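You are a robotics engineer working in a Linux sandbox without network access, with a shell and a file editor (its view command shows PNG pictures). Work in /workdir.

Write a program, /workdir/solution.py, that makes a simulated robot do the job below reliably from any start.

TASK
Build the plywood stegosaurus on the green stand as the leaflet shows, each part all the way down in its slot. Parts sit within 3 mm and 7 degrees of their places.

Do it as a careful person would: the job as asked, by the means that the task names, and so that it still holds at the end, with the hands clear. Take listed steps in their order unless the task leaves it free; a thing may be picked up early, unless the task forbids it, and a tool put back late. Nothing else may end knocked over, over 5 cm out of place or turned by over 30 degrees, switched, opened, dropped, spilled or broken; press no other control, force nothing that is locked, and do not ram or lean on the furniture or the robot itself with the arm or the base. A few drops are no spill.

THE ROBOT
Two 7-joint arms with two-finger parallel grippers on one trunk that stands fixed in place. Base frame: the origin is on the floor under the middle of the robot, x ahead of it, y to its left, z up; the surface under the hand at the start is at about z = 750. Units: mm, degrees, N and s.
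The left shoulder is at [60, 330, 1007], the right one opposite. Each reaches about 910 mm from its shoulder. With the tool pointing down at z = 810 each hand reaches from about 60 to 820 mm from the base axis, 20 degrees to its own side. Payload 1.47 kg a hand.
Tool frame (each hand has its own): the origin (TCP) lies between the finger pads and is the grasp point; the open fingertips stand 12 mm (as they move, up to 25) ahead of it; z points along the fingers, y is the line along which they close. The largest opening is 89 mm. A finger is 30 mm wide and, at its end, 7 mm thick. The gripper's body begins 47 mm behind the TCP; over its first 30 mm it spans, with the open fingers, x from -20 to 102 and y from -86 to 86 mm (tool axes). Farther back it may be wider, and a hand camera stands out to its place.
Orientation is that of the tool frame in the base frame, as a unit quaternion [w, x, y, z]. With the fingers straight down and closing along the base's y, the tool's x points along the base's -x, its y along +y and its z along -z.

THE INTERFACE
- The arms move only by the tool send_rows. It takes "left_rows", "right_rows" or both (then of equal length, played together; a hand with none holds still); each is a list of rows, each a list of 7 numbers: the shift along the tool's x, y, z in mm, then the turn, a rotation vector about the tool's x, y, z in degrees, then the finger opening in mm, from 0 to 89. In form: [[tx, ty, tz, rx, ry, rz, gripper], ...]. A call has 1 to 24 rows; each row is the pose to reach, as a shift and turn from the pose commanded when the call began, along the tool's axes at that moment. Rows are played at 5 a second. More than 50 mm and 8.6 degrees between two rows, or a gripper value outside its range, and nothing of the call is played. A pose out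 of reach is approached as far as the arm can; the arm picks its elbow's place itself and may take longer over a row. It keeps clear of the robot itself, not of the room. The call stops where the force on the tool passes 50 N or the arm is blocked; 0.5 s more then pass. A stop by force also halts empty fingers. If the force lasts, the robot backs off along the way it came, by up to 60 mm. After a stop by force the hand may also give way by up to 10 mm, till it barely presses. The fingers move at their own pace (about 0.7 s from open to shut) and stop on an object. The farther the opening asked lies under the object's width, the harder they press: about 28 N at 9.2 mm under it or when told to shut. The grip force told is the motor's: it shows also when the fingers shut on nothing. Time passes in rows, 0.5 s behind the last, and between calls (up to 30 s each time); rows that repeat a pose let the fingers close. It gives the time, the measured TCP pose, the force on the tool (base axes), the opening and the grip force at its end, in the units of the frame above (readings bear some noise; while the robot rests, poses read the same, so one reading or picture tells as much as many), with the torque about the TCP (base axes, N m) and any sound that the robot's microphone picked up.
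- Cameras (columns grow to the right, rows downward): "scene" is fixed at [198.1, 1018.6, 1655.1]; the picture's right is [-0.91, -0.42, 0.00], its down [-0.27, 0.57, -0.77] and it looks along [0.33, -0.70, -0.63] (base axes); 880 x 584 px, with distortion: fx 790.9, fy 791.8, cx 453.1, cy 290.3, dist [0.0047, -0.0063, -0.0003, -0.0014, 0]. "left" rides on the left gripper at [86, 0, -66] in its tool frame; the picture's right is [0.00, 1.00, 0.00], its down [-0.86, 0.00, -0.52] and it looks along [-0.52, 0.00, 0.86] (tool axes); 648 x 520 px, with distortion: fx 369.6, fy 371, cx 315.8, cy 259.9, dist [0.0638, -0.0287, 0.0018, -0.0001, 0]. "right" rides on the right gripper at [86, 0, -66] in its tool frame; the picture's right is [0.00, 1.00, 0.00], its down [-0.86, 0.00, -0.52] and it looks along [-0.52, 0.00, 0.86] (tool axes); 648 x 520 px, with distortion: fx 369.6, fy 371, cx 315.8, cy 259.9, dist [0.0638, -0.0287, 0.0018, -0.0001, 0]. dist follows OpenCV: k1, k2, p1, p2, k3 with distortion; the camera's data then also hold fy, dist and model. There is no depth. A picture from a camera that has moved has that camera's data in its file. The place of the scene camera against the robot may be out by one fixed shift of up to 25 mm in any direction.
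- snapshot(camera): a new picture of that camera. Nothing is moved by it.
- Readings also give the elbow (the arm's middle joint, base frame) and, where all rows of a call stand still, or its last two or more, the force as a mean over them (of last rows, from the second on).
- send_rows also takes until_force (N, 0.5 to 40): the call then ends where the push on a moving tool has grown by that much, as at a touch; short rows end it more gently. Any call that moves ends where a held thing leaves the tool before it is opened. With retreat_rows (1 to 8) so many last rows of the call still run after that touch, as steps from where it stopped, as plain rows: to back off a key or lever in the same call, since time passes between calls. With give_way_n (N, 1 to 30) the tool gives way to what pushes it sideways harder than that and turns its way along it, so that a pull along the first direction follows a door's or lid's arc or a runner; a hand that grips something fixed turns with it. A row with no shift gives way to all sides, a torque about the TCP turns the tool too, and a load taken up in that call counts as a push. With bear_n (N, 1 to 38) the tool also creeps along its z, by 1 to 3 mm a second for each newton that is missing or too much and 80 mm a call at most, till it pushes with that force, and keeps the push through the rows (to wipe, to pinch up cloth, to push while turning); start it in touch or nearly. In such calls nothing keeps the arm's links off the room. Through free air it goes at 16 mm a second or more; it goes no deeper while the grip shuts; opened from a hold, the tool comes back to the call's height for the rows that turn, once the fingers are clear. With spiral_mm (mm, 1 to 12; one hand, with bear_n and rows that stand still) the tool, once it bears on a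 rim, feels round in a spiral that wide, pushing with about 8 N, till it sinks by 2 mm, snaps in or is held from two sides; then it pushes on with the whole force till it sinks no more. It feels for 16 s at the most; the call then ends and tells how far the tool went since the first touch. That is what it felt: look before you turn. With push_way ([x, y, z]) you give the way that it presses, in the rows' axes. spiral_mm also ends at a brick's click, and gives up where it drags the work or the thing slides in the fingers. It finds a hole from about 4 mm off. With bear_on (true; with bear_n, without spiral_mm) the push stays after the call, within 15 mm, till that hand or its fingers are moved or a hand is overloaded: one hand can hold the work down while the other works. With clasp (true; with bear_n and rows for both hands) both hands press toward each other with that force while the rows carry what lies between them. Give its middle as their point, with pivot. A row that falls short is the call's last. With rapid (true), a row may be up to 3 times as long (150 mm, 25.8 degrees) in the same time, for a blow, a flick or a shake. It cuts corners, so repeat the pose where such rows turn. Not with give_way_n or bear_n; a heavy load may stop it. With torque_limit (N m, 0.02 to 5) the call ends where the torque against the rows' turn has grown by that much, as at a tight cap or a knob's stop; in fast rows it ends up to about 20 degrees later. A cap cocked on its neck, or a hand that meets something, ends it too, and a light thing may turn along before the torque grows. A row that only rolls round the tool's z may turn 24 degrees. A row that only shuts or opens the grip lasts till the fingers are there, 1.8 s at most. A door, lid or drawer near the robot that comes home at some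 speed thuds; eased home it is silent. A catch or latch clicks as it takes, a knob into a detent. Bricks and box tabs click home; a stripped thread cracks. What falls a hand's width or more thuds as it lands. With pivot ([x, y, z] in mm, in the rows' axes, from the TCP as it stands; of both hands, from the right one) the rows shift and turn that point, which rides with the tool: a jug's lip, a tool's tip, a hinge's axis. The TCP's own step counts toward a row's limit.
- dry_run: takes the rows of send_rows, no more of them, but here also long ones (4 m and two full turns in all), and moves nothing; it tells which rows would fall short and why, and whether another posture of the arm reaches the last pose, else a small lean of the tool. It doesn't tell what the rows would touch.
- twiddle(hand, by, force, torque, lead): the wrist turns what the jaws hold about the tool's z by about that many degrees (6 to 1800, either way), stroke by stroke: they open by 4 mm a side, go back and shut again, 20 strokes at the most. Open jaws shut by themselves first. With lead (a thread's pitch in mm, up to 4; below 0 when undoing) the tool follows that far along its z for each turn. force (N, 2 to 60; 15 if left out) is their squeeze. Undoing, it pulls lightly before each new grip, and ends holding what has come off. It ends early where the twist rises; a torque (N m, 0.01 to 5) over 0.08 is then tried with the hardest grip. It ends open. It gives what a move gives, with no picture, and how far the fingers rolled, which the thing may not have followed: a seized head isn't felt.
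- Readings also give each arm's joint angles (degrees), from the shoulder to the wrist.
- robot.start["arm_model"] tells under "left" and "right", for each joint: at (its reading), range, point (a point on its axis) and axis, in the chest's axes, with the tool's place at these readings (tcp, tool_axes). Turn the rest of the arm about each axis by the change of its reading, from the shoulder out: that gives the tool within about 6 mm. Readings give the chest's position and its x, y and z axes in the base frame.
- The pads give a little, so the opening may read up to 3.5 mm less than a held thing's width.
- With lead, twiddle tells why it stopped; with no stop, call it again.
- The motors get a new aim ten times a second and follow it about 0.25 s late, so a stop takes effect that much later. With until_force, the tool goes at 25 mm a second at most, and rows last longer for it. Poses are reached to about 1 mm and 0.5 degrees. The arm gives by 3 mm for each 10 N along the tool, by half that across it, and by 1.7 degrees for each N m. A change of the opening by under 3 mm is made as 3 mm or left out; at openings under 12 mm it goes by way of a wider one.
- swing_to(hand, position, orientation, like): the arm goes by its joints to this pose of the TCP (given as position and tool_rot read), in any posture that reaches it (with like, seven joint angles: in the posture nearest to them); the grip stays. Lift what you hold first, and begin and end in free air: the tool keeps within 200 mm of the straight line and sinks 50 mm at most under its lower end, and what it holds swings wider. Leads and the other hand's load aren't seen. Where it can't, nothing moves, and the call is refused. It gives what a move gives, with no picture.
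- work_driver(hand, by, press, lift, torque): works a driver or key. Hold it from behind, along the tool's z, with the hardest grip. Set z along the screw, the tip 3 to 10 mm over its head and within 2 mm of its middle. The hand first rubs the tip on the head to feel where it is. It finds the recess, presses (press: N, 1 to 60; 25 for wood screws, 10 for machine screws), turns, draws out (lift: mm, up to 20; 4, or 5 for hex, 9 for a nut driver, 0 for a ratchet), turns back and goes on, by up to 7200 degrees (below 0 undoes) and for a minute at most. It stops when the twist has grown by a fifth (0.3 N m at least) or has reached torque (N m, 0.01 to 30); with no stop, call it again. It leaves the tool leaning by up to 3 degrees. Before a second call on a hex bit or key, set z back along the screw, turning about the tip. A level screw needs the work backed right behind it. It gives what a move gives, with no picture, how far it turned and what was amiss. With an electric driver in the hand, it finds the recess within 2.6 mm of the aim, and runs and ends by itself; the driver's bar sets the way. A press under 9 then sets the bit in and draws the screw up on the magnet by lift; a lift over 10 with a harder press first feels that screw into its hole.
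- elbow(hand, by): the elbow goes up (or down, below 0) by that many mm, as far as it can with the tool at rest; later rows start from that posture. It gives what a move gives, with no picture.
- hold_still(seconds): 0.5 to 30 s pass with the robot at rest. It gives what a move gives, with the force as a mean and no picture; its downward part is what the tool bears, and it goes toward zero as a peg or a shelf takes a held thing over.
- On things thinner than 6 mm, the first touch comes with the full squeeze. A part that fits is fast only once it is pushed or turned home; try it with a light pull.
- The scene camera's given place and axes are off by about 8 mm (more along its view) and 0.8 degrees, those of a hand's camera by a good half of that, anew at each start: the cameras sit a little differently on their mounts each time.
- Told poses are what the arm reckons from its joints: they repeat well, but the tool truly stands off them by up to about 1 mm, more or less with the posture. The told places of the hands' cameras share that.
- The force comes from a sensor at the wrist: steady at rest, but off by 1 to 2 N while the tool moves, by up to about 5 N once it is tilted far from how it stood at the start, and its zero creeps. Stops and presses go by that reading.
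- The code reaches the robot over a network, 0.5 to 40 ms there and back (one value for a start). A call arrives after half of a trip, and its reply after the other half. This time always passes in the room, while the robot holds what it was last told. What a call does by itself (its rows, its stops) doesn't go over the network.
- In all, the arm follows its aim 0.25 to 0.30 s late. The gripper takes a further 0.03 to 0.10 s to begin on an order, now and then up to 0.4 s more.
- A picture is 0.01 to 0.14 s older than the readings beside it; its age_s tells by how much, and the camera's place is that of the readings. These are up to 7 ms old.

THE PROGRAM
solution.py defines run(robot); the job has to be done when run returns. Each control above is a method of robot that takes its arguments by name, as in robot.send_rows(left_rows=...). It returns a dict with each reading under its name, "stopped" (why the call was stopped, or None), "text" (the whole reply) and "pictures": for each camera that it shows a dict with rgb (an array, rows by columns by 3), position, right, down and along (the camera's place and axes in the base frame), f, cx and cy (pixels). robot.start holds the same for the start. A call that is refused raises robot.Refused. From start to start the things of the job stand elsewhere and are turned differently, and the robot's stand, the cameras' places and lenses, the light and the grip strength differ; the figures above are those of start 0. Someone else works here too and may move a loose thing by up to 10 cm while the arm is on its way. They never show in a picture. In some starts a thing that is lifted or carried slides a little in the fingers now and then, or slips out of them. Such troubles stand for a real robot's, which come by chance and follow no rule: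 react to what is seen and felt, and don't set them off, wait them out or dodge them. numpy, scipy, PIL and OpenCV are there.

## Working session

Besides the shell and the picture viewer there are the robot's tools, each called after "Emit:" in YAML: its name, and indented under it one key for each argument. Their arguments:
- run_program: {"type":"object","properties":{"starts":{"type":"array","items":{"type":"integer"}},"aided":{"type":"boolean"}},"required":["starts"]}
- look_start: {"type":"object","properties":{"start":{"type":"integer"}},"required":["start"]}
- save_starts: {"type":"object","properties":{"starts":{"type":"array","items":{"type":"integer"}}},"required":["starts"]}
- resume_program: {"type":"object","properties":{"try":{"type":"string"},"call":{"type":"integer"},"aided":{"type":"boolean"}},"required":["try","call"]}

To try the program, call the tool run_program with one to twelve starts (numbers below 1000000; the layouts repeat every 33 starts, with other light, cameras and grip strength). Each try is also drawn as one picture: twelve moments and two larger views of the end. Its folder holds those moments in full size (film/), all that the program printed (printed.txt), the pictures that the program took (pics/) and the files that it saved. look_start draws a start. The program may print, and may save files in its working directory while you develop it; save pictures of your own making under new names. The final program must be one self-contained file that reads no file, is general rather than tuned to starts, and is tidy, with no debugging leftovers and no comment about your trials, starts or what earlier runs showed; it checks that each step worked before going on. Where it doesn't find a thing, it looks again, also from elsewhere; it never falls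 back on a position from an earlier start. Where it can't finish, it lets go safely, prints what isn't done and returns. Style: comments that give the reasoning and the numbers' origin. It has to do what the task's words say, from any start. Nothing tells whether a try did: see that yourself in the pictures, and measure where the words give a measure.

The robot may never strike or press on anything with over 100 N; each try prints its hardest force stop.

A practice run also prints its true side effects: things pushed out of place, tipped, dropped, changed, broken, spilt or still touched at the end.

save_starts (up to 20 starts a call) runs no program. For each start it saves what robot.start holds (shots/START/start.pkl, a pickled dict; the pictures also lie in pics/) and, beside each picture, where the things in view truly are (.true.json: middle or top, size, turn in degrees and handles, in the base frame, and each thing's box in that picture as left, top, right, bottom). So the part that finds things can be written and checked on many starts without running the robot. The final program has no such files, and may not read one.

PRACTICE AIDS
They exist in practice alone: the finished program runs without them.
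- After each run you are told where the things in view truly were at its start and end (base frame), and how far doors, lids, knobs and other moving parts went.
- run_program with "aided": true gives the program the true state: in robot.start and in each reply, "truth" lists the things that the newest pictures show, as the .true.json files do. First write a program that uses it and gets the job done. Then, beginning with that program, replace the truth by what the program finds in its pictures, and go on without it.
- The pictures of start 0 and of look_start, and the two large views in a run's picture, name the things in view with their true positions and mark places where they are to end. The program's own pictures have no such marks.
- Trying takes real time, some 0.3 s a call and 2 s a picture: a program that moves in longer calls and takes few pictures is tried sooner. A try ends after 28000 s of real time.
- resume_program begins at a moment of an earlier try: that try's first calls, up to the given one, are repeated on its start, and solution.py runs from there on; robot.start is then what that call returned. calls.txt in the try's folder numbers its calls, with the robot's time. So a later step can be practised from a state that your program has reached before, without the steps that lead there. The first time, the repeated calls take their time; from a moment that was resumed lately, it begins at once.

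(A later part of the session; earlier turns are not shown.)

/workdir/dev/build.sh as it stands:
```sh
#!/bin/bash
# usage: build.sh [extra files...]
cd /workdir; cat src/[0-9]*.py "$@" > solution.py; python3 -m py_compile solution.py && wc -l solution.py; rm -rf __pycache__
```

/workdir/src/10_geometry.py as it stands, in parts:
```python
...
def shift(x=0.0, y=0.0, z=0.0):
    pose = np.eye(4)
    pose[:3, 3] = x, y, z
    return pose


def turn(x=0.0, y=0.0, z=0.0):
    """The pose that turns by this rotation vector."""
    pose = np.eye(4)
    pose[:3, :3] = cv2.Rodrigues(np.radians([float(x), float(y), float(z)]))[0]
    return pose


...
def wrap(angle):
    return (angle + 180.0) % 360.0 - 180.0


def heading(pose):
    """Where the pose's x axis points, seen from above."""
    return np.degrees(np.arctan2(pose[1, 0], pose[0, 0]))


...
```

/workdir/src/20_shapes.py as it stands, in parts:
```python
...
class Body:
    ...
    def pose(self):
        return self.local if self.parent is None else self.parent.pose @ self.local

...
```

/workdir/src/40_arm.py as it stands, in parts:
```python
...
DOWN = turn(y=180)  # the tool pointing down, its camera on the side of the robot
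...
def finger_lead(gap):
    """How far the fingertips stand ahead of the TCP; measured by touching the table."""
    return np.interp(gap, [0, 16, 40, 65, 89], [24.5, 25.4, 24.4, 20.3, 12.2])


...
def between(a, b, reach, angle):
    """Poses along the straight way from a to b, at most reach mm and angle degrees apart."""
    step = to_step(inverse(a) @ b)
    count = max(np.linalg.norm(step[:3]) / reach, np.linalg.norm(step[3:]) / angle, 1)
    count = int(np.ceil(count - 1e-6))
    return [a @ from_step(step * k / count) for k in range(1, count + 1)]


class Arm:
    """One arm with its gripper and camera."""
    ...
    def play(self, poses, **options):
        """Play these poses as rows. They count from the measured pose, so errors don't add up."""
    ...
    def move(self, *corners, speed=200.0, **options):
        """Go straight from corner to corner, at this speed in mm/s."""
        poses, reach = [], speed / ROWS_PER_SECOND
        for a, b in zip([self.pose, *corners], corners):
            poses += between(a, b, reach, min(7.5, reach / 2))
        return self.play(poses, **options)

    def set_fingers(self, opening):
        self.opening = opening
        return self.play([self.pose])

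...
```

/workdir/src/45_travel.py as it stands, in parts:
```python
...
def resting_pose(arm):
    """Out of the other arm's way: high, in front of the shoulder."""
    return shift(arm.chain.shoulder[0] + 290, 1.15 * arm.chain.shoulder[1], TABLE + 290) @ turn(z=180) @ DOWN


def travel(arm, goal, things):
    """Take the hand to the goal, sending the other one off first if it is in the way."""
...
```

```bash
cd /workdir && cat src/25_kit.py src/30_vision.py
```

```text
# ----------------------------------------------------------------------------------------------
# The kit. All sizes were measured by fitting outlines to close pictures of the parts.
# A part's frame: x across its face, y through its thickness, z up, origin in the middle of its foot.
# ----------------------------------------------------------------------------------------------

TABLE = 750.0
PLY = 5.0
SLOT = 2.75  # half the width of every slot
MOUTH = 4.25  # half its width at the lead-in, which is 2.6 deep


def foot_slot(mouth, depth):
    """The right half of a slot that is open downward, from its ceiling to its mouth."""
    return [(0, mouth + depth), (SLOT, mouth + depth), (SLOT, mouth + 2.6), (MOUTH, mouth)]


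def plate_notch(top):
    """The notch 14 mm beside a rib's middle that takes a back plate, and the rib's crown."""
    return [(16.75, top - 4.8), (16.75, top - 13), (11.25, top - 13), (11.25, top - 2.9),
            (9.75, top - 0.5), (0, top)]


def leg(apart, crotch, hip, top):
    """A leg frame whose 12 mm tabs stand this far from its middle."""
    return [(0, crotch), (apart - 11, crotch - 4.5), (apart - 4, crotch / 2), (apart - 6, 11),
            (apart - 6, 1), (apart - 5, 0), (apart + 5, 0), (apart + 6, 1), (apart + 6, 11),
            (apart + 9, 13), (apart + 6, crotch / 2), (hip, crotch + 8), (hip - 3, top - 14),
            (hip - 11, top), (MOUTH, top), (SLOT, top - 2.6), (SLOT, top - 14), (0, top - 14)]


HALF_OUTLINES = {
    "hind leg": leg(23, 60.5, 30, 115),
    "foreleg": leg(16, 52.3, 24, 101),
    "long rib": foot_slot(43.1, 11.1) + [(18.1, 42.7), (21.1, 21.1), (19.1, 0), (25.6, 0),
                                         (30.1, 27.9), (29.8, 56.2), (27, 65.9), (20.9, 72.5),
                                         (18.1, 73.6)] + plate_notch(76.4),
    "plain rib": foot_slot(34.1, 11.1) + [(16.1, 33.7), (19.1, 16.8), (17.1, 0), (23.6, 0),
                                          (28.1, 22.1), (27.8, 47), (25.1, 55.9), (19.4, 61.9),
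                                          (10.9, 64.8), (0, 65.4)],
    "short rib": foot_slot(25.1, 11.1) + [(14.1, 24.7), (17.1, 12.1), (15.1, 0), (21.6, 0),
                                          (26.1, 17), (25.8, 38.1), (23.5, 47.9),
                                          (17.9, 54.8)] + plate_notch(58.4),
    "wide ring": foot_slot(12, 11.1) + [(8.5, 11.7), (11.6, 5.8), (9.7, 0), (15.6, 0), (20.1, 9),
                                        (19.8, 23.1), (18, 30.9), (14, 36.1), (8, 38.7), (0, 39.3)],
    "narrow ring": foot_slot(6.1, 11.1) + [(5.4, 5.9), (8.7, 2.7), (6.6, 0), (10.8, 0), (15.1, 5.8),
                                           (14.9, 17), (13.4, 23.9), (10.4, 28.5), (5.9, 30.8),
                                           (0, 31.3)],
    "spikes": foot_slot(0, 10.1) + [(11, 0), (12, 14.1), (26.1, 48.1), (24.6, 49.2), (4, 22.1),
                                    (0, 21.2)],
    "large plate": foot_slot(0, 10.1) + [(12, 0), (23, 22), (22, 31.2), (2, 52), (0, 52)],
    "small plate": foot_slot(0, 10.1) + [(12, 0), (20, 17.8), (19, 25.2), (2, 42), (0, 42)],
}
FACE_PAINTS = {"spikes": "yellow", "large plate": "red", "small plate": "orange"}

# The backbone from tail to neck: x, its upper and its lower edge. Notches go half way through.
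SPINE = np.array([(-218, 38, 34), (-198, 40, 22), (-172, 39, 19), (-145, 41.8, 19.8),
                  (-116, 50, 24), (-84, 60, 30), (-40, 67, 37), (0, 68, 38), (40, 62, 32),
                  (84, 46, 16), (114, 29, 5), (140, 18, 0), (160, 16, 0)], float)
NOTCHES = (-198, -172, -144, -116, -56, -28, 0, 28, 56, 114)
LEGS_AT = 84  # the two notches in the lower edge, and the holes in the stand
PEG_AT = 152

# The skull's origin is in the mouth of its socket.
SKULL_OUTLINE = [(-14, 0), (30.7, 0), (37.6, 3), (36.6, 9), (20.7, 16), (6.3, 24), (-8, 24), (-15, 16)]
SKULL_THICKNESS = 15.7


def notch_floor(x):
    return np.interp(x, SPINE[:, 0], SPINE[:, 1:].mean(1))


def spine_edge(column, notches):
    """The upper (column 1) or lower (column 2) edge of the backbone with its notches cut in."""
    inward = -2.6 if column == 1 else 2.6
    points = [(x, z) for x, z in SPINE[:, [0, column]] if min(abs(x - n) for n in notches) > MOUTH]
    for n in notches:
        rim = np.interp(n + np.array([-MOUTH, -SLOT, SLOT, MOUTH]), SPINE[:, 0], SPINE[:, column])
        first = sum(x < n for x, _ in points)
        points[first:first] = [(n - MOUTH, rim[0]), (n - SLOT, rim[1] + inward),
                               (n - SLOT, notch_floor(n)), (n + SLOT, notch_floor(n)),
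                               (n + SLOT, rim[2] + inward), (n + MOUTH, rim[3])]
    return points


def arc(x, y, radius, angles):
    return [(x + radius * np.cos(a), y + radius * np.sin(a)) for a in np.radians(angles)]


def part_slabs(kind):
    if kind == "backbone":
        outline = spine_edge(2, (-LEGS_AT, LEGS_AT)) + spine_edge(1, NOTCHES)[::-1]
        peg = [(PEG_AT + x, z) for x, z in ((-6, 17.4), (6, 16.2), (6, 29), (4.5, 32), (-4.5, 32), (-6, 29))]
        return [Slab(outline, -PLY / 2, PLY / 2, UPRIGHT, "wood", "edge"),
                Slab(peg, -PLY / 2, PLY / 2, UPRIGHT, "edge")]
    if kind == "skull":
        half, eye = SKULL_THICKNESS / 2, arc(9.3, 15.7, 3.4, range(0, 360, 45))
        return [Slab(SKULL_OUTLINE, -half, half, UPRIGHT, "wood", "edge")] + [
            Slab(eye, side, side, UPRIGHT, "eye") for side in (-half - 0.1, half + 0.1)]
    return [Slab(mirrored(HALF_OUTLINES[kind]), -PLY / 2, PLY / 2, UPRIGHT,
                 FACE_PAINTS.get(kind, "wood"), "edge")]


def stand_slabs():
    """The stand's frame: x toward the head, origin under its middle. The label is at -y."""
    outline = []
    for quarter, (x, y) in enumerate(((105, 25), (-105, 25), (-105, -25), (105, -25))):
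        outline += arc(x, y, 30, 90 * quarter + np.arange(0, 91, 18))
    return [Slab(outline, 0, 20, LEVEL, "green"),
            Slab(rectangle(-45, 45, -50, -36), 20.1, 20.1, LEVEL, "label")]


def rack_slabs(length, width, grooves):
    """A base 8 mm thick with a pair of rails along x for each groove (its y and its half width)."""
    slabs = [box(-length / 2, length / 2, -width / 2, width / 2, 0, 8, "rack")]
    for y, half in grooves:
        for inner in (y + half, y - half - 4.7):
            slabs.append(box(5 - length / 2, length / 2 - 5, inner, inner + 4.7, 8, 17, "rack"))
    return slabs


def holder_slabs():
    return [box(-110, 110, -30, 30, 0, 8, "rack")] + [
        box(x - 2.4, x + 2.4, -14, 14, 8, top, "rack") for x, top in ((-LEGS_AT, 65), (LEGS_AT, 51))]


# How the kit comes laid out: each rack's shape, and its parts with their x, y and z in it.
RACKS = {
    "bone rack": (rack_slabs(270, 160, [(y, 2.9) for y in (-60, -20, 20, 60)]),
                  [(kind, x, y, 8) for y, row in ((-60, ("short rib", "wide ring", "plain rib")),
                                                  (-20, ("wide ring", "spikes", "foreleg")),
                                                  (20, ("narrow ring", "short rib", "long rib")),
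                                                  (60, ("spikes", "plain rib", "hind leg")))
                   for x, kind in zip((-92, 0, 92), row)]),
    "plate rack": (rack_slabs(160, 220, [(70, 2.9), (20, 2.9), (-30, 2.9), (-80, 8.4)]),
                   [("large plate", -40, 70, 8), ("small plate", 40, 70, 8),
                    ("small plate", -40, 20, 8), ("small plate", 40, 20, 8),
                    ("small plate", -40, -30, 8), ("large plate", 40, -30, 8)]),
    "holder": (holder_slabs(), [("backbone", 0, 0, 12)]),
}
# ----------------------------------------------------------------------------------------------
# Vision: the edges of the shapes are laid over a picture and shifted till they match it
# ----------------------------------------------------------------------------------------------

# Log colours are compared as brightness and two hues. Hue counts threefold: shade leaves it alone.
TONES = np.array([[1 / 3, 1 / 3, 1 / 3], [2.1, 0.0, -2.1], [-1.2, 2.4, -1.2]]).T
UPRIGHT_SHADE = 0.40  # an upright face is this much darker (log) than a level one
EDGE_NOISE = 1.0  # px; generous, since the errors of neighbouring samples go together
GAMMA = 2.2


def camera_pose(picture):
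    return from_axes(picture["position"], [picture[axis] for axis in ("right", "down", "along")])


class View:
    """A hand camera's picture, freed of distortion, with the frames that it hangs on.

    told is the tool's pose by the arm's own reckoning, tool where the fit finds it to have been,
    mount the camera on it, and hands are the bodies of the robot that may hide something.
    """

    def __init__(self, picture, told, mount):
        self.told, self.tool, self.mount, self.hands = told, Body("tool", local=told), mount, []
        self.focal = np.array([picture["f"], picture.get("fy", picture["f"])], float)
        self.centre = np.array([picture["cx"], picture["cy"]], float)
        lens = np.array([[self.focal[0], 0, self.centre[0]], [0, self.focal[1], self.centre[1]],
                         [0, 0, 1]])
        self.size = np.array(picture["rgb"].shape[1::-1])
        maps = cv2.initUndistortRectifyMap(lens, np.array(picture.get("dist", [0.0] * 5), float),
                                           None, lens, tuple(self.size), cv2.CV_32FC1)
        self.rgb = cv2.remap(picture["rgb"], *maps, cv2.INTER_CUBIC, borderMode=cv2.BORDER_REPLICATE)
        self.valid = ((maps[0] > 4) & (maps[0] < self.size[0] - 5)
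                      & (maps[1] > 4) & (maps[1] < self.size[1] - 5))

    def enter(self):
        """The camera's pose; one mount serves all views of an arm, so it is hung on this one."""
        self.mount.parent = self.tool
        return self.mount.pose

    def tones(self):
        """The picture as brightness and hues; the offset keeps the grain of dark places down."""
        return np.log(self.rgb.astype(np.float32) + 8) @ TONES.astype(np.float32)

    def pixels(self, seen):
        """Where points in the camera's frame show."""
        return seen[..., :2] / np.maximum(seen[..., 2:], 1.0) * self.focal + self.centre

    def project(self, points):
        return self.pixels(carry(inverse(self.enter()), points))

    def rays(self, pixels):
        flat = (pixels - self.centre) / self.focal
        return unit(np.c_[flat, np.ones(len(flat))]) @ self.enter()[:3, :3].T

    def shows(self, pixels):
        whole = np.clip(np.rint(pixels), 0, self.size - 1).astype(int)
        return self.valid[whole[..., 1], whole[..., 0]]


def sample(image, pixels):
    pixels = pixels.astype(np.float32)
    return cv2.remap(image, pixels[..., 0], pixels[..., 1], cv2.INTER_LINEAR,
                     borderMode=cv2.BORDER_REPLICATE)


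class Edges:
    """Points along the edges of some bodies that a view should show, with the step in colour."""

    def __init__(self, view, bodies, scene, spacing=4.0):
        self.view, self.bodies = view, list(bodies)
        camera = view.enter()
        owner, local, tangent = self.spread(camera, spacing)
        self.owner, self.local = owner, local
        seen = self.seen()
        pixels = view.pixels(seen)
        across = unit((view.pixels(seen + 0.1 * tangent) - pixels)[:, ::-1] * (1, -1))
        keep = np.flatnonzero((seen[:, 2] > 30) & view.shows(pixels))

        # Five rays a point: is it hidden, and do 3 px on each side show one even surface?
        offsets = np.array([-3.0, -0.7, 0.0, 0.7, 3.0])
        probes = pixels[keep, None] + offsets[:, None] * across[keep, None]
        others = [body for body in scene if body not in self.bodies]
        far, _, paint, normal = cast(camera[:3, 3], view.rays(probes.reshape(-1, 2)),
                                     self.bodies + others + view.hands)
        far, paint = far.reshape(-1, 5), paint.reshape(-1, 5)
        shade = UPRIGHT_SHADE * (1 - np.clip(normal[:, 2], 0, 1)).reshape(-1, 5, 1)
        tone = (LOG_PAINTS[paint] - shade) @ TONES
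        depth = np.linalg.norm(seen[keep], axis=1)
        step = tone[:, 3] - tone[:, 1]
        good = ((far[:, 2] > depth - 0.5) & (far[:, [1, 3]].min(1) < depth + 8)
                & (paint != PAINT["hand"]).all(1) & (np.linalg.norm(step, axis=1) > 0.2)
                & (np.abs(tone[:, [0, 4]] - tone[:, [1, 3]]).max((1, 2)) < 0.12))
        keep = keep[good]
        self.owner, self.local, self.across = owner[keep], local[keep], across[keep]
        self.step = step[good]
        # Where only the shading differs, the light decides how strong the edge is.
        self.trust = np.where(np.abs(self.step[:, 1:]).max(1) < 0.25, 0.4, 1.0)
        self.found = self.strength = None

    def spread(self, camera, spacing):
        """Points so many pixels apart along all edges: their body, place on it and direction."""
        owners, places, tangents = [np.zeros(0, int)], [np.zeros((0, 3))], [np.zeros((0, 3))]
        for number, body in enumerate(self.bodies):
            for slab in body.slabs:
                frame = inverse(camera) @ body.pose @ slab.frame
                starts, ends = slab.edges_facing(inverse(frame)[:3, 3])
                a, b = carry(frame, starts), carry(frame, ends)
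                length = np.linalg.norm(self.view.pixels(b) - self.view.pixels(a), axis=1)
                length = np.clip(length, 1e-6, 1000)
                counts = np.where(length > 4, np.ceil((length - 3.9) / spacing), 0).astype(int)
                edge = np.repeat(np.arange(len(counts)), counts)
                index = np.arange(len(edge)) - np.repeat(np.cumsum(counts) - counts, counts)
                share = 0.5 + (index - (counts[edge] - 1) / 2) * spacing / length[edge]
                owners.append(np.full(len(edge), number))
                places.append(carry(slab.frame, starts[edge] + (ends - starts)[edge] * share[:, None]))
                tangents.append(unit(b - a)[edge])
        return np.concatenate(owners), np.vstack(places), np.vstack(tangents)

    def seen(self):
        """The points in the camera's frame, with the bodies where they are now thought to be."""
        back = inverse(self.view.enter())
        poses = np.array([back @ body.pose for body in self.bodies])[self.owner]
        return np.einsum("nij,nj->ni", poses[:, :3, :3], self.local) + poses[:, :3, 3]

    def likeness(self, steps):
        """0 to 1: how well measured colour steps (..., point, 3) agree with the expected ones."""
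        size = np.linalg.norm(self.step, axis=1)
        along = np.maximum((steps * self.step).sum(-1) / size, 0)
        agreement = along ** 2 / ((steps ** 2).sum(-1) + 1e-4)
        return agreement * np.tanh(along / (0.5 * size))

    def search(self, reach):
        """Look up to so many pixels across each edge for the best matching colour step."""
        self.strength, self.found = np.zeros(len(self.owner)), np.zeros((len(self.owner), 2))
        if not len(self.owner):
            return
        pixels = self.view.pixels(self.seen())
        offsets = np.arange(-reach - 4, reach + 4.1, 0.5)
        line = pixels + offsets[:, None, None] * self.across
        along = self.across[:, ::-1] * (1, -1)
        image = self.view.rgb.astype(np.float32)
        strip = sum(sample(image, line + k * along) for k in (-1.2, 0, 1.2)) / 3
        tones = np.log(strip + 8) @ TONES
        likeness = self.likeness(tones[8:] - tones[:-8])[4:-4]

        # The edge lies where the light changes fastest from the one colour to the other.
        light = cv2.GaussianBlur((strip / 255) ** GAMMA, (1, 7), 1.2)
        change = unit(light[8:] - light[:-8])[4:-4]
        slope = light[2:] - light[:-2]
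        before, here, after = ((slope[7 + k:len(slope) - 7 + k] * change).sum(-1) for k in (-1, 0, 1))
        offsets = offsets[8:-8]
        merit = likeness * (here >= before) * (here > after) * (here > 0)
        best = (merit * (1 - 0.4 * (offsets[:, None] / reach) ** 2)).argmax(0), np.arange(len(pixels))
        bend = np.minimum(before[best] + after[best] - 2 * here[best], -1e-9)
        offset = offsets[best[0]] + 0.5 * np.clip((before[best] - after[best]) / (2 * bend), -1, 1)
        self.found = pixels + offset[:, None] * self.across
        self.strength = np.where(merit[best] > 0.2, merit[best], 0.0)

    def misses(self):
        return ((self.view.pixels(self.seen()) - self.found) * self.across).sum(1)

    def slopes(self, frame):
        """How the misses change with a small step (mm, degrees) of a frame, in its own axes."""
        seen, camera = self.seen(), self.view.enter()
        moved = np.array([frame in body.lineage() for body in self.bodies], float)[self.owner]
        moved -= frame in self.view.mount.lineage()
        scaled = self.across * self.view.focal / seen[:, 2:]
        push = np.c_[scaled, -(scaled * seen[:, :2]).sum(1) / seen[:, 2]] * moved[:, None]
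        into = inverse(frame.pose) @ camera
        push = push @ into[:3, :3].T
        return np.c_[push, np.radians(np.cross(carry(into, seen), push))]


class Fit:
    """Moves the free frames till the bodies' edges match the views.

    free maps each frame to how far it may be off (three shifts and three turns in its own axes,
    0 for none). The search across the edges narrows from round to round, by reaches (px).
    """

    def __init__(self, views, bodies, scene, free, reaches=(8, 4, 2), spacing=4.0):
        self.frames = list(free)
        self.before = [frame.local.copy() for frame in self.frames]
        self.leeway = np.maximum(np.concatenate([free[frame] for frame in self.frames] + [[]]), 1e-4)
        for reach in reaches:
            self.edges = [Edges(view, bodies, scene, spacing) for view in views]
            for edges in self.edges:
                edges.search(reach)
            for width in (0.6, 0.4, 0.3, 0.25) if self.frames else ():
                self.improve(max(width * reach, 0.6))

    def improve(self, width):
        """One Gauss-Newton step; edge points that miss by much more than width (px) drop out."""
        offsets = [to_step(inverse(old) @ frame.local) for old, frame in zip(self.before, self.frames)]
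        self.normal = np.diag(self.leeway ** -2.0)
        pull = self.normal @ np.concatenate(offsets)
        for edges in self.edges:
            misses = edges.misses()
            weight = edges.strength * edges.trust / (1 + (misses / width) ** 2) ** 2 / EDGE_NOISE ** 2
            slopes = np.hstack([edges.slopes(frame) for frame in self.frames])
            self.normal += slopes.T @ (slopes * weight[:, None])
            pull += slopes.T @ (weight * misses)
        steps = -np.linalg.solve(self.normal, pull).reshape(-1, 6)
        for frame, step in zip(self.frames, steps):
            frame.local = frame.local @ from_step(step)

    def count(self, body=None, tolerance=1.2):
        """How many edge points (of one body, or of all) were found in place, and how many should be."""
        found = total = 0.0
        for edges in self.edges:
            weight = edges.trust * (edges.owner == edges.bodies.index(body) if body else 1)
            found += weight @ ((edges.strength > 0) & (np.abs(edges.misses()) < tolerance))
            total += weight.sum()
        return found, total

    def matched(self, body=None, tolerance=1.2):
        """The share that was found; a few points alone make a low share."""
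        found, total = self.count(body, tolerance)
        return found / (total + 8)

    def doubt(self, frame):
        """The standard error of a free frame's six numbers."""
        first = 6 * self.frames.index(frame)
        return np.sqrt(np.diag(np.linalg.inv(self.normal)))[first:first + 6]

    def undo(self):
        for frame, old in zip(self.frames, self.before):
            frame.local = old.copy()
```

```bash
cd /workdir && cat src/40_arm.py src/45_travel.py src/50_finding.py
```

```text
# ----------------------------------------------------------------------------------------------
# The arms
# ----------------------------------------------------------------------------------------------

DOWN = turn(y=180)  # the tool pointing down, its camera on the side of the robot
WIDE_OPEN = 89.0
ROWS_PER_SECOND, ROWS_PER_CALL = 5, 24
STRETCH = 641.0  # shoulder to wrist; 649 with a straight elbow, which the arm never quite makes
JOINT_MARGIN = 8.0


class Chain:
    """An arm's joints, after robot.start["arm_model"]: for planning what it can reach."""

    def __init__(self, model, chest):
        self.at, self.limits = np.array(model["at"]), np.array(model["range"])
        self.points = carry(chest, model["point"])
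        self.axes = unit(model["axis"]) @ chest[:3, :3].T
        self.tool = chest @ from_axes(model["tcp"], model["tool_axes"])
        self.shoulder = self.points[0]

    def forward(self, joints):
        """The tool's pose, and a point on each joint's axis and its direction."""
        moved, points, axes = np.eye(4), np.empty((7, 3)), np.empty((7, 3))
        for k, angle in enumerate(np.radians(joints - self.at)):
            axes[k] = moved[:3, :3] @ self.axes[k]
            points[k] = moved[:3, :3] @ self.points[k] + moved[:3, 3]
            joint = np.eye(4)
            joint[:3, :3] = cv2.Rodrigues(self.axes[k] * angle)[0]
            joint[:3, 3] = self.points[k] - joint[:3, :3] @ self.points[k]
            moved = moved @ joint
        return moved @ self.tool, points, axes

    def solve(self, pose, seed=None):
        """Joint angles for a pose, or None. The third joint stays put, which keeps the elbow up."""
        if np.linalg.norm(carry(pose, (0, 0, -247)) - self.shoulder) > STRETCH + 80:
            return None
        joints = self.rough(pose) if seed is None else np.array(seed, float)
        used = [0, 1, 3, 4, 5, 6]
        for _ in range(40):
            tool, points, axes = self.forward(joints)
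            twist = cv2.Rodrigues(pose[:3, :3] @ tool[:3, :3].T)[0].ravel()
            miss = np.r_[pose[:3, 3] - tool[:3, 3], 300 * twist]
            if np.abs(miss).max() < 0.3:
                break
            slopes = np.c_[np.cross(axes, tool[:3, 3] - points), 300 * axes][used].T
            step = np.degrees(np.linalg.solve(slopes.T @ slopes + 60 * np.eye(6), slopes.T @ miss))
            joints[used] += step * min(1.0, 25 / np.abs(step).max())
        else:
            return None
        if seed is None:
            joints = wrap(joints)
        within = (joints > self.limits[:, 0] + JOINT_MARGIN) & (joints < self.limits[:, 1] - JOINT_MARGIN)
        bent = np.linalg.norm(points[4] - self.shoulder) < STRETCH
        return joints if within.all() and bent else None

    def rough(self, pose):
        """A half bent arm that faces the pose, with its last joint turned about right."""
        joints = np.array([0.0, 10.0, 0.0, 110.0, 0.0, 80.0, 0.0])
        now = self.forward(joints)[0][:3, 3] - self.shoulder
        goal = carry(pose, (0, 0, -200)) - self.shoulder
        joints[0] = self.axes[0, 2] * wrap(np.degrees(np.arctan2(goal[1], goal[0])
                                                      - np.arctan2(now[1], now[0])))
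        tool, _, axes = self.forward(joints)
        joints[6] = np.degrees(np.arctan2(np.cross(tool[:3, 0], pose[:3, 0]) @ axes[6],
                                          tool[:3, 0] @ pose[:3, 0]))
        return joints


def finger_lead(gap):
    """How far the fingertips stand ahead of the TCP; measured by touching the table."""
    return np.interp(gap, [0, 16, 40, 65, 89], [24.5, 25.4, 24.4, 20.3, 12.2])


def hand_boxes(gap):
    """The hand as boxes in the tool's frame (x, y and z from and to), from pictures of it."""
    tip, inner = finger_lead(gap), gap / 2
    boxes = [(36, 113, -14, 14, -128, -64),  # camera
             (-58, -30, -14, 14, -121, -81),  # socket at the back
             (-31, 31, -53, 53, -90, -45), (-38, 38, -53, 53, -185, -90)]  # housing
    for x, near, far, back, front in ((15, inner, inner + 7, tip - 42, tip),  # pad
                                      (9, inner, inner + 14, tip - 50, tip - 10),
                                      (16, inner, inner + 26, -50, tip - 40),  # links
                                      (8, inner, 53 + 0.4 * gap, -90, -29 - 0.15 * gap)):
        boxes += [(-x, x, near, far, back, front), (-x, x, -far, -near, back, front)]
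    return np.array(boxes, float)


def between(a, b, reach, angle):
    """Poses along the straight way from a to b, at most reach mm and angle degrees apart."""
    step = to_step(inverse(a) @ b)
    count = max(np.linalg.norm(step[:3]) / reach, np.linalg.norm(step[3:]) / angle, 1)
    count = int(np.ceil(count - 1e-6))
    return [a @ from_step(step * k / count) for k in range(1, count + 1)]


class Arm:
    """One arm with its gripper and camera."""

    def __init__(self, robot, side):
        self.robot, self.side, self.other, self.held = robot, side, None, None
        start = robot.start
        chest = from_axes(start["chest position"], start["chest axes"])
        self.chain = Chain(start["arm_model"][side], chest)
        self.opening = WIDE_OPEN  # as asked; self.gap is as read
        self.read(start)
        self.mount = Body("mount", local=inverse(self.pose) @ camera_pose(start["pictures"][side]))

    def read(self, reply):
        w, *vector = reply[self.side + "_tool_rot"]
        self.pose = shift(*reply[self.side + "_position"])
        self.pose[:3, :3] = Rotation.from_quat([*vector, w]).as_matrix()
        self.joints = np.array(reply[self.side + "_joint angles"], float)
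        self.gap = reply[self.side + "_finger_gap"]
        self.force = np.array(reply[self.side + "_contact_force"], float)
        self.stopped = reply.get("stopped")

    def play(self, poses, **options):
        """Play these poses as rows. They count from the measured pose, so errors don't add up."""
        for first in range(0, len(poses), ROWS_PER_CALL):
            back = inverse(self.pose)
            rows = [[*map(float, to_step(back @ pose)), float(self.opening)]
                    for pose in poses[first:first + ROWS_PER_CALL]]
            self.read(self.robot.send_rows(**{self.side + "_rows": rows}, **options))
            if self.stopped or distance(self.pose, poses[first + len(rows) - 1])[0] > 8:
                return False
        return True

    def move(self, *corners, speed=200.0, **options):
        """Go straight from corner to corner, at this speed in mm/s."""
        poses, reach = [], speed / ROWS_PER_SECOND
        for a, b in zip([self.pose, *corners], corners):
            poses += between(a, b, reach, min(7.5, reach / 2))
        return self.play(poses, **options)

    def set_fingers(self, opening):
        self.opening = opening
        return self.play([self.pose])

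    def swing(self, pose, joints):
        """Go by the joints. The robot refuses a wide swing, so that is made in two halves."""
        x, y, z, w = Rotation.from_matrix(pose[:3, :3]).as_quat()
        try:
            self.read(self.robot.swing_to(hand=self.side, position=pose[:3, 3].tolist(),
                                          orientation=[w, x, y, z], like=joints.tolist()))
        except self.robot.Refused:
            half = (self.joints + joints) / 2
            return (np.abs(joints - half).max() > 8 and self.swing(self.chain.forward(half)[0], half)
                    and self.swing(pose, joints))
        return not self.stopped

    def look(self):
        """A picture, once the arm has come to rest."""
        self.read(self.robot.hold_still(seconds=0.5))
        picture = self.robot.snapshot(camera=self.side)["pictures"][self.side]
        view = View(picture, self.pose, self.mount)
        view.hands = [self.shape(view.tool, own=True), self.other.shape(Body("tool", local=self.other.pose))]
        return view

    def shape(self, tool, own=False):
        """The hand as a body, 1 mm too large all round: nothing is measured next to its image."""
        boxes = hand_boxes(self.gap)[1 if own else 0:] + (-1, 1, -1, 1, -1, 1)
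        return Body("hand", [box(*sides, "hand") for sides in boxes], tool)

    def aimed(self, target, away, bearing, elevation, roll=0.0):
        """The tool's pose that puts the camera so far from the target, and so high in that bearing."""
        camera = (shift(*target) @ turn(z=bearing) @ turn(y=90 - elevation) @ shift(z=away)
                  @ turn(x=180) @ turn(z=roll - 90))
        return camera @ inverse(self.mount.local)


# ----------------------------------------------------------------------------------------------
# Getting about: the robot keeps clear neither of the room nor of its other hand, so paths are checked
# ----------------------------------------------------------------------------------------------

LINK_RADIUS = 58.0
ROOM = 14.0  # kept from everything on the way
ROOM_BETWEEN_HANDS = 25.0


class Failed(Exception):
    """A step that didn't work out."""


def box_distance(boxes, points):
    """The least distance of any point to any box; below 0 where one is inside."""
    if not len(points):
        return np.inf
    out = np.maximum(boxes[:, None, 0::2] - points, points - boxes[:, None, 1::2])
    return (np.linalg.norm(np.maximum(out, 0), axis=-1) + np.minimum(out.max(-1), 0)).min()


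def box_corners(boxes):
    return np.array([c for b in boxes for c in itertools.product(b[0:2], b[2:4], b[4:6])])


def link_points(chain, joints):
    """Points along the middle of the arm, from the shoulder to the back of the hand."""
    tool, points, _ = chain.forward(joints)
    bends = [points[0], points[3], points[4], carry(tool, (0, 0, -235)), carry(tool, (0, 0, -190))]
    return np.vstack([np.linspace(a, b, n) for a, b, n in zip(bends, bends[1:], (8, 10, 3, 2))])


class Space:
    """What one arm has to keep clear of at this moment."""

    def __init__(self, arm, things, gap=None, other=True):
        self.arm, self.boxes = arm, hand_boxes(arm.gap if gap is None else gap)
        self.dots = np.vstack([carry(body.pose, body.dots) for body in things if body is not arm.held]
                              + [np.zeros((0, 3))])
        if arm.held:
            inside = carry(inverse(arm.pose) @ arm.held.pose, arm.held.corners)
            self.boxes = np.vstack([self.boxes, np.c_[inside.min(0), inside.max(0)].ravel()])
        self.corners = box_corners(self.boxes)
        self.other = arm.other if other else None
        if self.other:
            self.other_links = link_points(self.other.chain, self.other.joints)
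            boxes = hand_boxes(self.other.gap)
            self.other_dots = carry(self.other.pose, np.vstack([box(*b, "hand").dots()[::3] for b in boxes]))
            if self.other.held:
                self.other_dots = np.vstack([self.other_dots, carry(self.other.held.pose, self.other.held.dots)])

    def hand_distance(self, pose, points):
        points = carry(inverse(pose), points)
        near = (points > self.corners.min(0) - 100).all(1) & (points < self.corners.max(0) + 100).all(1)
        return min(box_distance(self.boxes, points[near]), 100.0)

    def to_things(self, pose):
        """The room between the hand and the table or anything on it."""
        return min(self.hand_distance(pose, self.dots), carry(pose, self.corners)[:, 2].min() - TABLE)

    def to_arms(self, pose, joints):
        """The room between the two arms, and between this one's links and what is on the table."""
        links = link_points(self.arm.chain, joints)
        room = links[:, 2].min() - TABLE - LINK_RADIUS
        crowd = self.dots[self.dots[:, 2] > links[:, 2].min() - LINK_RADIUS - 50]
        if self.other:
            crowd = np.vstack([crowd, self.other_dots])
            room = min(room, cdist(links, self.other_links).min() - 2 * LINK_RADIUS,
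                       self.hand_distance(pose, self.other_links) - LINK_RADIUS,
                       self.hand_distance(pose, self.other_dots))
        return min(room, cdist(links, crowd).min() - LINK_RADIUS) if len(crowd) else room

    def fits(self, pose, joints, room=ROOM):
        return (joints is not None and self.to_things(pose) > room
                and self.to_arms(pose, joints) > min(room * 2, ROOM_BETWEEN_HANDS))

    def follow(self, start, joints, goal, room=ROOM):
        """The joint angles at the end of a straight move, or None if it can't be made."""
        for pose in between(start, goal, 20, 8):
            joints = self.arm.chain.solve(pose, joints)
            if not self.fits(pose, joints, room):
                return None
        return joints

    def sweep(self, first, last):
        """Whether a swing by the joints is clear; it is given more room than a straight move."""
        count = int(np.abs(last - first).max() / 3) + 2
        return all(self.fits(self.arm.chain.forward(joints)[0], joints, ROOM + 10)
                   for joints in np.linspace(first, last, count))


def raised(arm, pose, height):
    """The pose that much higher, drawn toward the shoulder as far as needed to be in reach."""
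    inward = unit((arm.chain.shoulder - pose[:3, 3]) * (1, 1, 0))
    for pull in np.linspace(0, height, 6):
        high = shift(*(inward * pull + (0, 0, height))) @ pose
        if arm.chain.solve(high) is not None:
            break
    return high


def plan_way(arm, goal, things):
    """A clear way to the goal: up, across and down, as low as will do. Returns a function or None.

    An empty hand crosses by a swing, which also sets the elbow right again; a part goes straight.
    """
    space = Space(arm, things)
    room = min(ROOM, space.to_things(arm.pose) - 1, space.to_things(goal) - 1)
    far = distance(arm.pose, goal)
    straight = arm.held or (far[0] < 120 and far[1] < 25 and abs(arm.joints[2]) < 25)
    for over in (0, 30, 70, 120, 180, 250):
        level = max(arm.pose[2, 3], goal[2, 3]) + over
        up, down = (raised(arm, pose, level - pose[2, 3]) if over else pose for pose in (arm.pose, goal))
        first = space.follow(arm.pose, arm.joints, up, room) if over else arm.joints
        if first is None:
            continue
        last = space.follow(up, first, down, ROOM if over else room) if straight else None
        if last is not None and space.follow(down, last, goal, room) is not None:
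            return lambda: arm.move(*([up, down] if over else []), goal)
        last = None if arm.held else arm.chain.solve(down)
        if last is not None and space.sweep(first, last) and space.follow(down, last, goal, room) is not None:
            return lambda: ((not over or arm.move(up)) and arm.swing(down, last)
                            and (not over or arm.move(goal)))
    return None


def resting_pose(arm):
    """Out of the other arm's way: high, in front of the shoulder."""
    return shift(arm.chain.shoulder[0] + 290, 1.15 * arm.chain.shoulder[1], TABLE + 290) @ turn(z=180) @ DOWN


def travel(arm, goal, things):
    """Take the hand to the goal, sending the other one off first if it is in the way."""
    way = plan_way(arm, goal, things)
    if way is None and not arm.other.held:
        aside = plan_way(arm.other, resting_pose(arm.other), things)
        if aside and aside():
            way = plan_way(arm, goal, things)
    if way is None:
        raise Failed(f"no clear way for the {arm.side} hand")
    if not way():
        raise Failed(f"the {arm.side} hand was stopped on its way")


# ----------------------------------------------------------------------------------------------
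# Finding the stand and the racks: footprints on a colour map of the table, then an edge fit
# ----------------------------------------------------------------------------------------------

CELL = 3.0  # mm a cell of the map
MAP_X, MAP_Y = np.arange(220, 960, CELL), np.arange(-600, 760, CELL)  # all that the arms can reach
VIEW_LEEWAY = (0.7, 0.7, 0.7, 0.1, 0.1, 0.1)  # the tool stands off its told pose by up to 1 mm
MOUNT_LEEWAY = (5, 5, 8, 0.6, 0.6, 0.6)


def on_table(mm, degrees):
    """The leeway of something that stands on the table."""
    return mm, mm, 0, 0, 0, degrees


def table_tones(view, points):
    """The colours at these points (rows, columns, 3) against the table's grey, and which are seen."""
    camera = view.enter()
    pixels = view.project(points)
    seen = view.shows(pixels) & ((points - camera[:3, 3]) @ camera[:3, 2] > 50)
    seen[seen] = cast(camera[:3, 3], unit(points[seen] - camera[:3, 3]), view.hands)[1] < 0
    tones = sample(cv2.blur(view.tones(), (3, 3)), np.clip(pixels, -9, 999))
    # The bare table is the palest hue of which there is much, whatever cast the camera has.
    pale = tones[seen & (np.abs(tones[..., 1:]).max(-1) < 0.8)]
    grey = np.median(pale, 0) if len(pale) else np.zeros(3)
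    return tones - grey, seen


def colour_maps(views):
    """How green, how wood coloured and how bare each cell of the table looks, over all views."""
    points = np.dstack([*np.meshgrid(MAP_X, MAP_Y), np.full((len(MAP_Y), len(MAP_X)), TABLE + 10)])
    sums, count = np.zeros((3, *points.shape[:2]), np.float32), np.zeros(points.shape[:2], np.float32)
    for view in views:
        tones, seen = table_tones(view, points)
        green = tones[..., 2] > 0.6
        wooden = (tones[..., 1] > 0.55) & ~green
        sums += np.array([green, wooden, ~green & ~wooden & (tones[..., 0] > -0.9)]) * seen
        count += seen
    return dict(zip(("green", "rack", "table"), sums / np.maximum(count, 1)))


def footprint_matches(body, maps, count=3):
    """The poses at which the body's base is filled with its colour and has bare table all round."""
    base = body.slabs[0]
    colour = maps[list(PAINTS)[base.face]]
    half = int(np.abs(base.outline).max() * 1.42 / CELL) + 6
    best, turned = np.full(colour.shape, -9.0), np.zeros(colour.shape)
    for angle in range(0, 180, 5):
        outline = base.outline @ turn(z=angle)[:2, :2].T / CELL + half
        inside = cv2.fillPoly(np.zeros((2 * half + 1,) * 2, np.float32), [np.rint(outline).astype(int)], 1)
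        rim = cv2.dilate(inside, np.ones((9, 9))) - inside
        score = (cv2.filter2D(colour - 0.5 * maps["table"], -1, inside / inside.sum())
                 + cv2.filter2D(0.5 * maps["table"] - colour, -1, rim / rim.sum()))
        turned[score > best], best = angle, np.maximum(best, score)
    poses = []
    for _ in range(count):
        row, column = np.unravel_index(best.argmax(), best.shape)
        poses.append(shift(MAP_X[column], MAP_Y[row], TABLE) @ turn(z=turned[row, column]))
        cv2.circle(best, (int(column), int(row)), 15, -9.0, -1)
    return poses


def locate(body, load, views, maps, things):
    """Place the stand or a rack, with the parts on it as its load. True if it was found."""
    before, results = body.local, []
    for pose, angle in itertools.product(footprint_matches(body, maps), (0, 180)):
        body.local = pose @ turn(z=angle)
        fit = Fit(views, [body] + load, things, {body: on_table(10, 5)}, (12, 7, 4), spacing=6)
        results.append((fit.matched(tolerance=2.5), body.local))
        if angle and max(share for share, _ in results) > 0.6:
            break
    share, pose = max(results, key=lambda result: result[0])
    body.local = pose if share > 0.45 else before
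    return share > 0.45
```

```bash
cd /workdir && ls . dev runs start0/pics && cat dev/lib.py dev/e2.py dev/mont.py && ls runs/012*/ runs/012*/pics && cat runs/012*/calls.txt | head -30; cat shots/0/pics/*scene*.true.json 2>/dev/null | head -60; ls shots/0 shots/0/pics
```

```text
.:
dev
pics
runs
shots
solution.py
src
start0

dev:
base0.py
base1.py
bb.py
bb2.py
build.sh
calib0.py
cam.py
e1.py
e2.py
flat.py
flat2.py
flatposes.pkl
h1.py
layouts.pkl
layouts.py
lib.py
mont.py
mount0.pkl
pr.py
pr2.py
rect.py
rk.py
shapefit.py
sk.py
t1.py

runs:
002_start1
004_start0
005_start0
006_start0
007_start0
008_start0
009_start0
010_start0
011_start0
012_start1

start0/pics:
000_left.json
000_left.png
000_right.json
000_right.png
000_scene.json
000_scene.png
import glob, json, sys, os, time, pickle
for _f in sorted(glob.glob('/workdir/src/[0-9]*.py')):
    exec(compile(open(_f).read(),_f,'exec'),globals())
np.set_printoptions(precision=2,suppress=True,linewidth=170)
NOMINAL=from_axes([86.4,0,-65.6],[[0,1,0],[-0.856,0,-0.517],[-0.517,0,0.856]])
def loadpic(path):
    d=json.load(open(path[:-4]+'.json')); d['rgb']=cv2.imread(path)[:,:,::-1].copy(); return d
def picpath(run,n): return sorted(glob.glob(f'/workdir/runs/{run:03d}_*/pics/{n:03d}_[lr]*.png'))[0]
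def start_mount(s,h):
    st=pickle.load(open(f'/workdir/shots/{s}/start.pkl','rb')); m=st['arm_model'][h]; p=st['pictures'][h]
    tool=from_axes(st['chest position'],st['chest axes'])@from_axes(m['tcp'],m['tool_axes'])
    return inverse(tool)@from_axes(p['position'],[p[k] for k in ('right','down','along')])
def overlay(edges,scale=2,crop=None,flip=True,fingers=False):
    v=edges.view; im=cv2.resize(v.rgb[:,:,::-1],None,fx=scale,fy=scale,interpolation=cv2.INTER_CUBIC)
    px=v.pixels(edges.seen()); ms=edges.misses() if edges.found is not None else np.zeros(len(px))
    st=edges.strength if edges.strength is not None else np.ones(len(px))
    for p,m,s in zip(px,ms,st):
        col=(0,0,255) if s==0 else (0,255,0) if abs(m)<0.6 else (0,255,255) if abs(m)<1.2 else (255,0,255)
        cv2.circle(im,tuple(np.rint(((p+0.5)*scale-0.5)*8).astype(int).tolist()),8,col,-1,cv2.LINE_AA,3)
    if fingers:
        v.enter()
        for sl in v.eye.fingers.slabs:
            q=v.project(carry(v.eye.fingers.pose,sl.corners())); n=len(q)//2
            for part in (q[:n],q[n:]): cv2.polylines(im,[np.rint((part+0.5)*scale).astype(np.int32)],True,(255,255,0),1)
    if crop: im=im[int(crop[2]*scale):int(crop[3]*scale),int(crop[0]*scale):int(crop[1]*scale)]
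    return im[::-1,::-1].copy() if flip else im
def sheet(ims,cols,out='a'):
    h=max(i.shape[0] for i in ims); w=max(i.shape[1] for i in ims)
    ims=[cv2.copyMakeBorder(i,0,h-i.shape[0],0,w-i.shape[1],0) for i in ims]
    while len(ims)%cols: ims.append(ims[0]*0)
    cv2.imwrite(f'/workdir/pics/{out}.png',np.vstack([np.hstack(ims[i:i+cols]) for i in range(0,len(ims),cols)]))


def run(robot):
    import pickle
    np.set_printoptions(precision=2,suppress=True,linewidth=170)
    L,R=Arm(robot,'left'),Arm(robot,'right'); L.other,R.other=R,L
    log=[]
    def look(a,p):
        travel(a,p,[]); v=a.look(); log.append((a.side,v.told,a.gap,a.other.pose))
    look(L,L.aimed((620,380,750),430,180,88))
    look(R,R.aimed((620,-230,750),430,180,88))
    look(L,L.aimed((640,120,750),430,170,70))
    look(R,R.aimed((680,-30,750),430,195,62))
    pickle.dump((log,L.mount.local,R.mount.local),open('log.pkl','wb'))
import sys,cv2,numpy as np,glob
def mont(files,cols=3,scale=1.0,flip=True,out='/workdir/pics/a.png'):
    ims=[]
    for f in files:
        im=cv2.imread(f)
        if flip and 'scene' not in f: im=im[::-1,::-1].copy()
        if im.shape[1]!=648: im=cv2.resize(im,(648,520))
        im=cv2.resize(im,None,fx=scale,fy=scale,interpolation=cv2.INTER_CUBIC if scale>1 else cv2.INTER_AREA)
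        cv2.putText(im,f.split('/')[-1][:-4],(5,im.shape[0]-8),0,0.6,(0,255,255),2)
        ims.append(im)
    while len(ims)%cols: ims.append(ims[0]*0)
    cv2.imwrite(out,np.vstack([np.hstack(ims[i:i+cols]) for i in range(0,len(ims),cols)]))
if __name__=='__main__':
    run=sys.argv[1]; cols=int(sys.argv[2]); sc=float(sys.argv[3]); out=sys.argv[4]
    fs=[]
    for n in sys.argv[5:]: fs+=sorted(glob.glob(f'/workdir/runs/{run}*/pics/{int(n):03d}_*.png'))
    mont(fs,cols,sc,out='/workdir/pics/'+out+'.png')
runs/012_start1/:
calls.txt
film
film.png
log.pkl
pics
printed.txt
solution.py

runs/012_start1/pics:
000_left.json
000_left.png
000_right.json
000_right.png
000_scene.json
000_scene.png
003_left.json
003_left.png
007_right.json
007_right.png
010_left.json
010_left.png
014_right.json
014_right.png
1 3.6 s swing_to
2 4.6 s hold_still
3 4.7 s snapshot
4 8.6 s swing_to
5 9.7 s hold_still
6 9.7 s snapshot
7 11.8 s swing_to
8 12.9 s hold_still
9 12.9 s snapshot
10 15.6 s swing_to
11 16.6 s hold_still
12 16.6 s snapshot
{"time_s": 0.0, "things": [{"name": "model stand", "centre": [561.0, 109.0, 760.0], "size": [270.0, 110.0, 20.0], "yaw": -54.0, "tilt": 0, "foot_top_z": [750.0, 770.0], "box": [458, 269, 553, 389]}, {"name": "hind leg frame", "centre": [769.0, 478.0, 815.0], "size": [64.0, 5.0, 115.0], "yaw": -3.0, "tilt": 0, "foot_top_z": [758.0, 873.0], "box": [237, 382, 284, 449]}, {"name": "foreleg frame", "centre": [765.0, 398.0, 808.0], "size": [50.0, 5.0, 101.0], "yaw": -3.0, "tilt": 0, "foot_top_z": [758.0, 859.0], "box": [280, 354, 315, 410]}, {"name": "short rib", "centre": [579.0, 368.0, 787.0], "size": [52.0, 5.0, 58.0], "yaw": -3.0, "tilt": 0, "foot_top_z": [758.0, 816.0], "box": [404, 402, 437, 437]}, {"name": "small back plate", "centre": [588.0, -224.0, 779.0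], "size": [40.0, 5.0, 42.0], "yaw": -98.0, "tilt": 0, "foot_top_z": [758.0, 800.0], "box": [551, 198, 559, 219]}, {"name": "small back plate", "centre": [627.0, -310.0, 779.0], "size": [40.0, 5.0, 42.0], "yaw": -98.0, "tilt": 0, "foot_top_z": [758.0, 800.0], "box": [548, 173, 559, 192]}, {"name": "plain rib", "centre": [678.0, 483.0, 790.0], "size": [56.0, 5.0, 65.0], "yaw": -3.0, "tilt": 0, "foot_top_z": [758.0, 823.0], "box": [297, 433, 335, 474]}, {"name": "long rib", "centre": [767.0, 438.0, 796.0], "size": [60.0, 5.0, 76.0], "yaw": -3.0, "tilt": 0, "foot_top_z": [758.0, 834.0], "box": [261, 384, 300, 430]}, {"name": "large back plate", "centre": [577.0, -304.0, 784.0], "size": [46.0, 5.0, 52.0], "yaw": -98.0, "tilt": 0, "foot_top_z": [758.0, 810.0], "box": [572, 183, 580, 194]}, {"name": "large back plate", "centre": [687.0, -238.0, 784.0], "size": [46.0, 5.0, 52.0], "yaw": -98.0, "tilt": 0, "foot_top_z": [758.0, 810.0], "box": [506, 179, 520, 204]}, {"name": "plain rib", "centre": [762.0, 358.0, 790.0], "size": [56.0, 5.0, 65.0], "yaw": -3.0, "tilt": 0, "foot_top_z": [758.0, 823.0], "box": [298, 355, 332, 392]}, {"name": "short rib", "centre": [675.0, 443.0, 787.0], "size": [52.0, 5.0, 58.0], "yaw": -3.0, "tilt": 0, "foot_top_z": [758.0, 816.0], "box": [317, 417, 351, 453]}, {"name": "small back plate", "centre": [638.0, -231.0, 779.0], "size": [40.0, 5.0, 42.0], "yaw": -98.0, "tilt": 0, "foot_top_z": [758.0, 800.0], "box": [529, 191, 540, 211]}, {"name": "small back plate", "centre": [676.0, -317.0, 779.0], "size": [40.0, 5.0, 42.0], "yaw": -98.0, "tilt": 0, "foot_top_z": [758.0, 800.0], "box": [526, 165, 538, 185]}, {"name": "wide bone ring", "centre": [581.0, 408.0, 777.0], "size": [40.0, 5.0, 39.0], "yaw": -3.0, "tilt": 0, "foot_top_z": [758.0, 797.0], "box":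 [392, 431, 419, 456]}, {"name": "wide bone ring", "centre": [671.0, 363.0, 777.0], "size": [40.0, 5.0, 39.0], "yaw": -3.0, "tilt": 0, "foot_top_z": [758.0, 797.0], "box": [354, 389, 380, 412]}]}shots/0:
pics
start.pkl

shots/0/pics:
000_left.json
000_left.png
000_left.true.json
000_right.json
000_right.png
000_right.true.json
000_scene.json
000_scene.png
000_scene.true.json
```

View /workdir/start0/pics/000_scene.png

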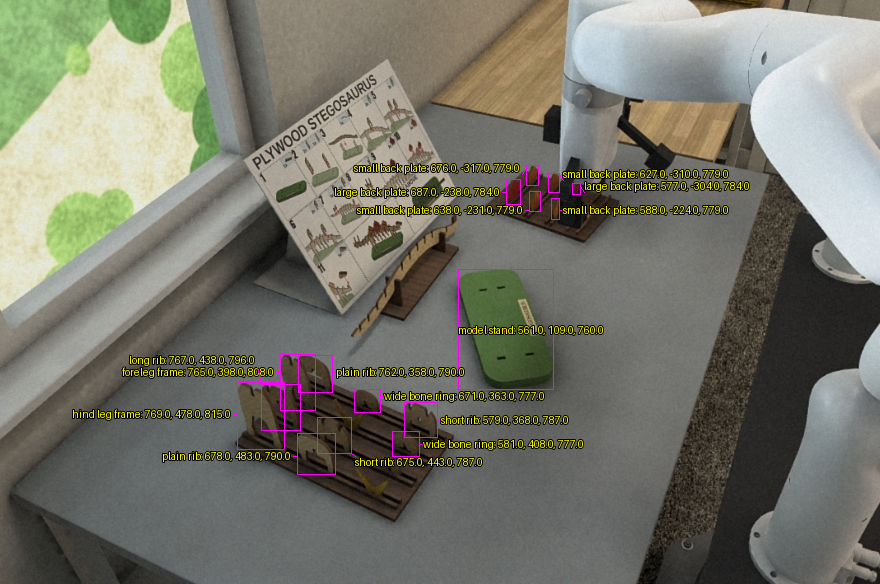

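```bash
cd /workdir && cat > dev/e3.py <<'EOF'


def run(robot):
    np.set_printoptions(precision=2,suppress=True,linewidth=170)
    L,R=Arm(robot,'left'),Arm(robot,'right'); L.other,R.other=R,L
    def truth():
        t=robot.snapshot(camera='scene')['truth']
        t=t['things'] if isinstance(t,dict) else t
        s=[x for x in t if x['name']=='model stand'][0]
        print('stand',s['centre'],s['yaw']); return shift(*s['centre'][:2],750)@turn(z=s['yaw'])
    S=truth()
    travel(R,resting_pose(R),[])
    def drag(S,local,gap,step,n):
        L.set_fingers(gap)
        top=S@shift(local,0,20+finger_lead(gap))@turn(z=90 if abs(wrap(heading(S)+90-180))<100 else -90)@DOWN
        travel(L,shift(z=60)@top,[]); L.move(shift(z=4)@top)
        L.move(shift(z=-6)@top,speed=15,until_force=4); print('touch',L.pose[:3,3],L.force,L.stopped)
        p=L.pose; L.play([p]*4,bear_n=n); print('bear',L.pose[:3,3],L.force,L.stopped)
        p=L.pose; goal=shift(*step[:2],0)@p@turn(z=-step[2])
        ps=between(p,goal,10,4)
        L.play(ps[:24],bear_n=n); print('drag',L.pose[:3,3]-p[:3,3],L.force,L.stopped)
        L.move(shift(z=50)@L.pose); 
        return truth()
    S=drag(S,0,89,(-60,0,0),15)
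    S=drag(S,100,20,(-80,0,0),15)
    S=drag(S,0,89,(0,0,-30),20)
EOF
dev/build.sh dev/e3.py
```

```text
1026 solution.py
```

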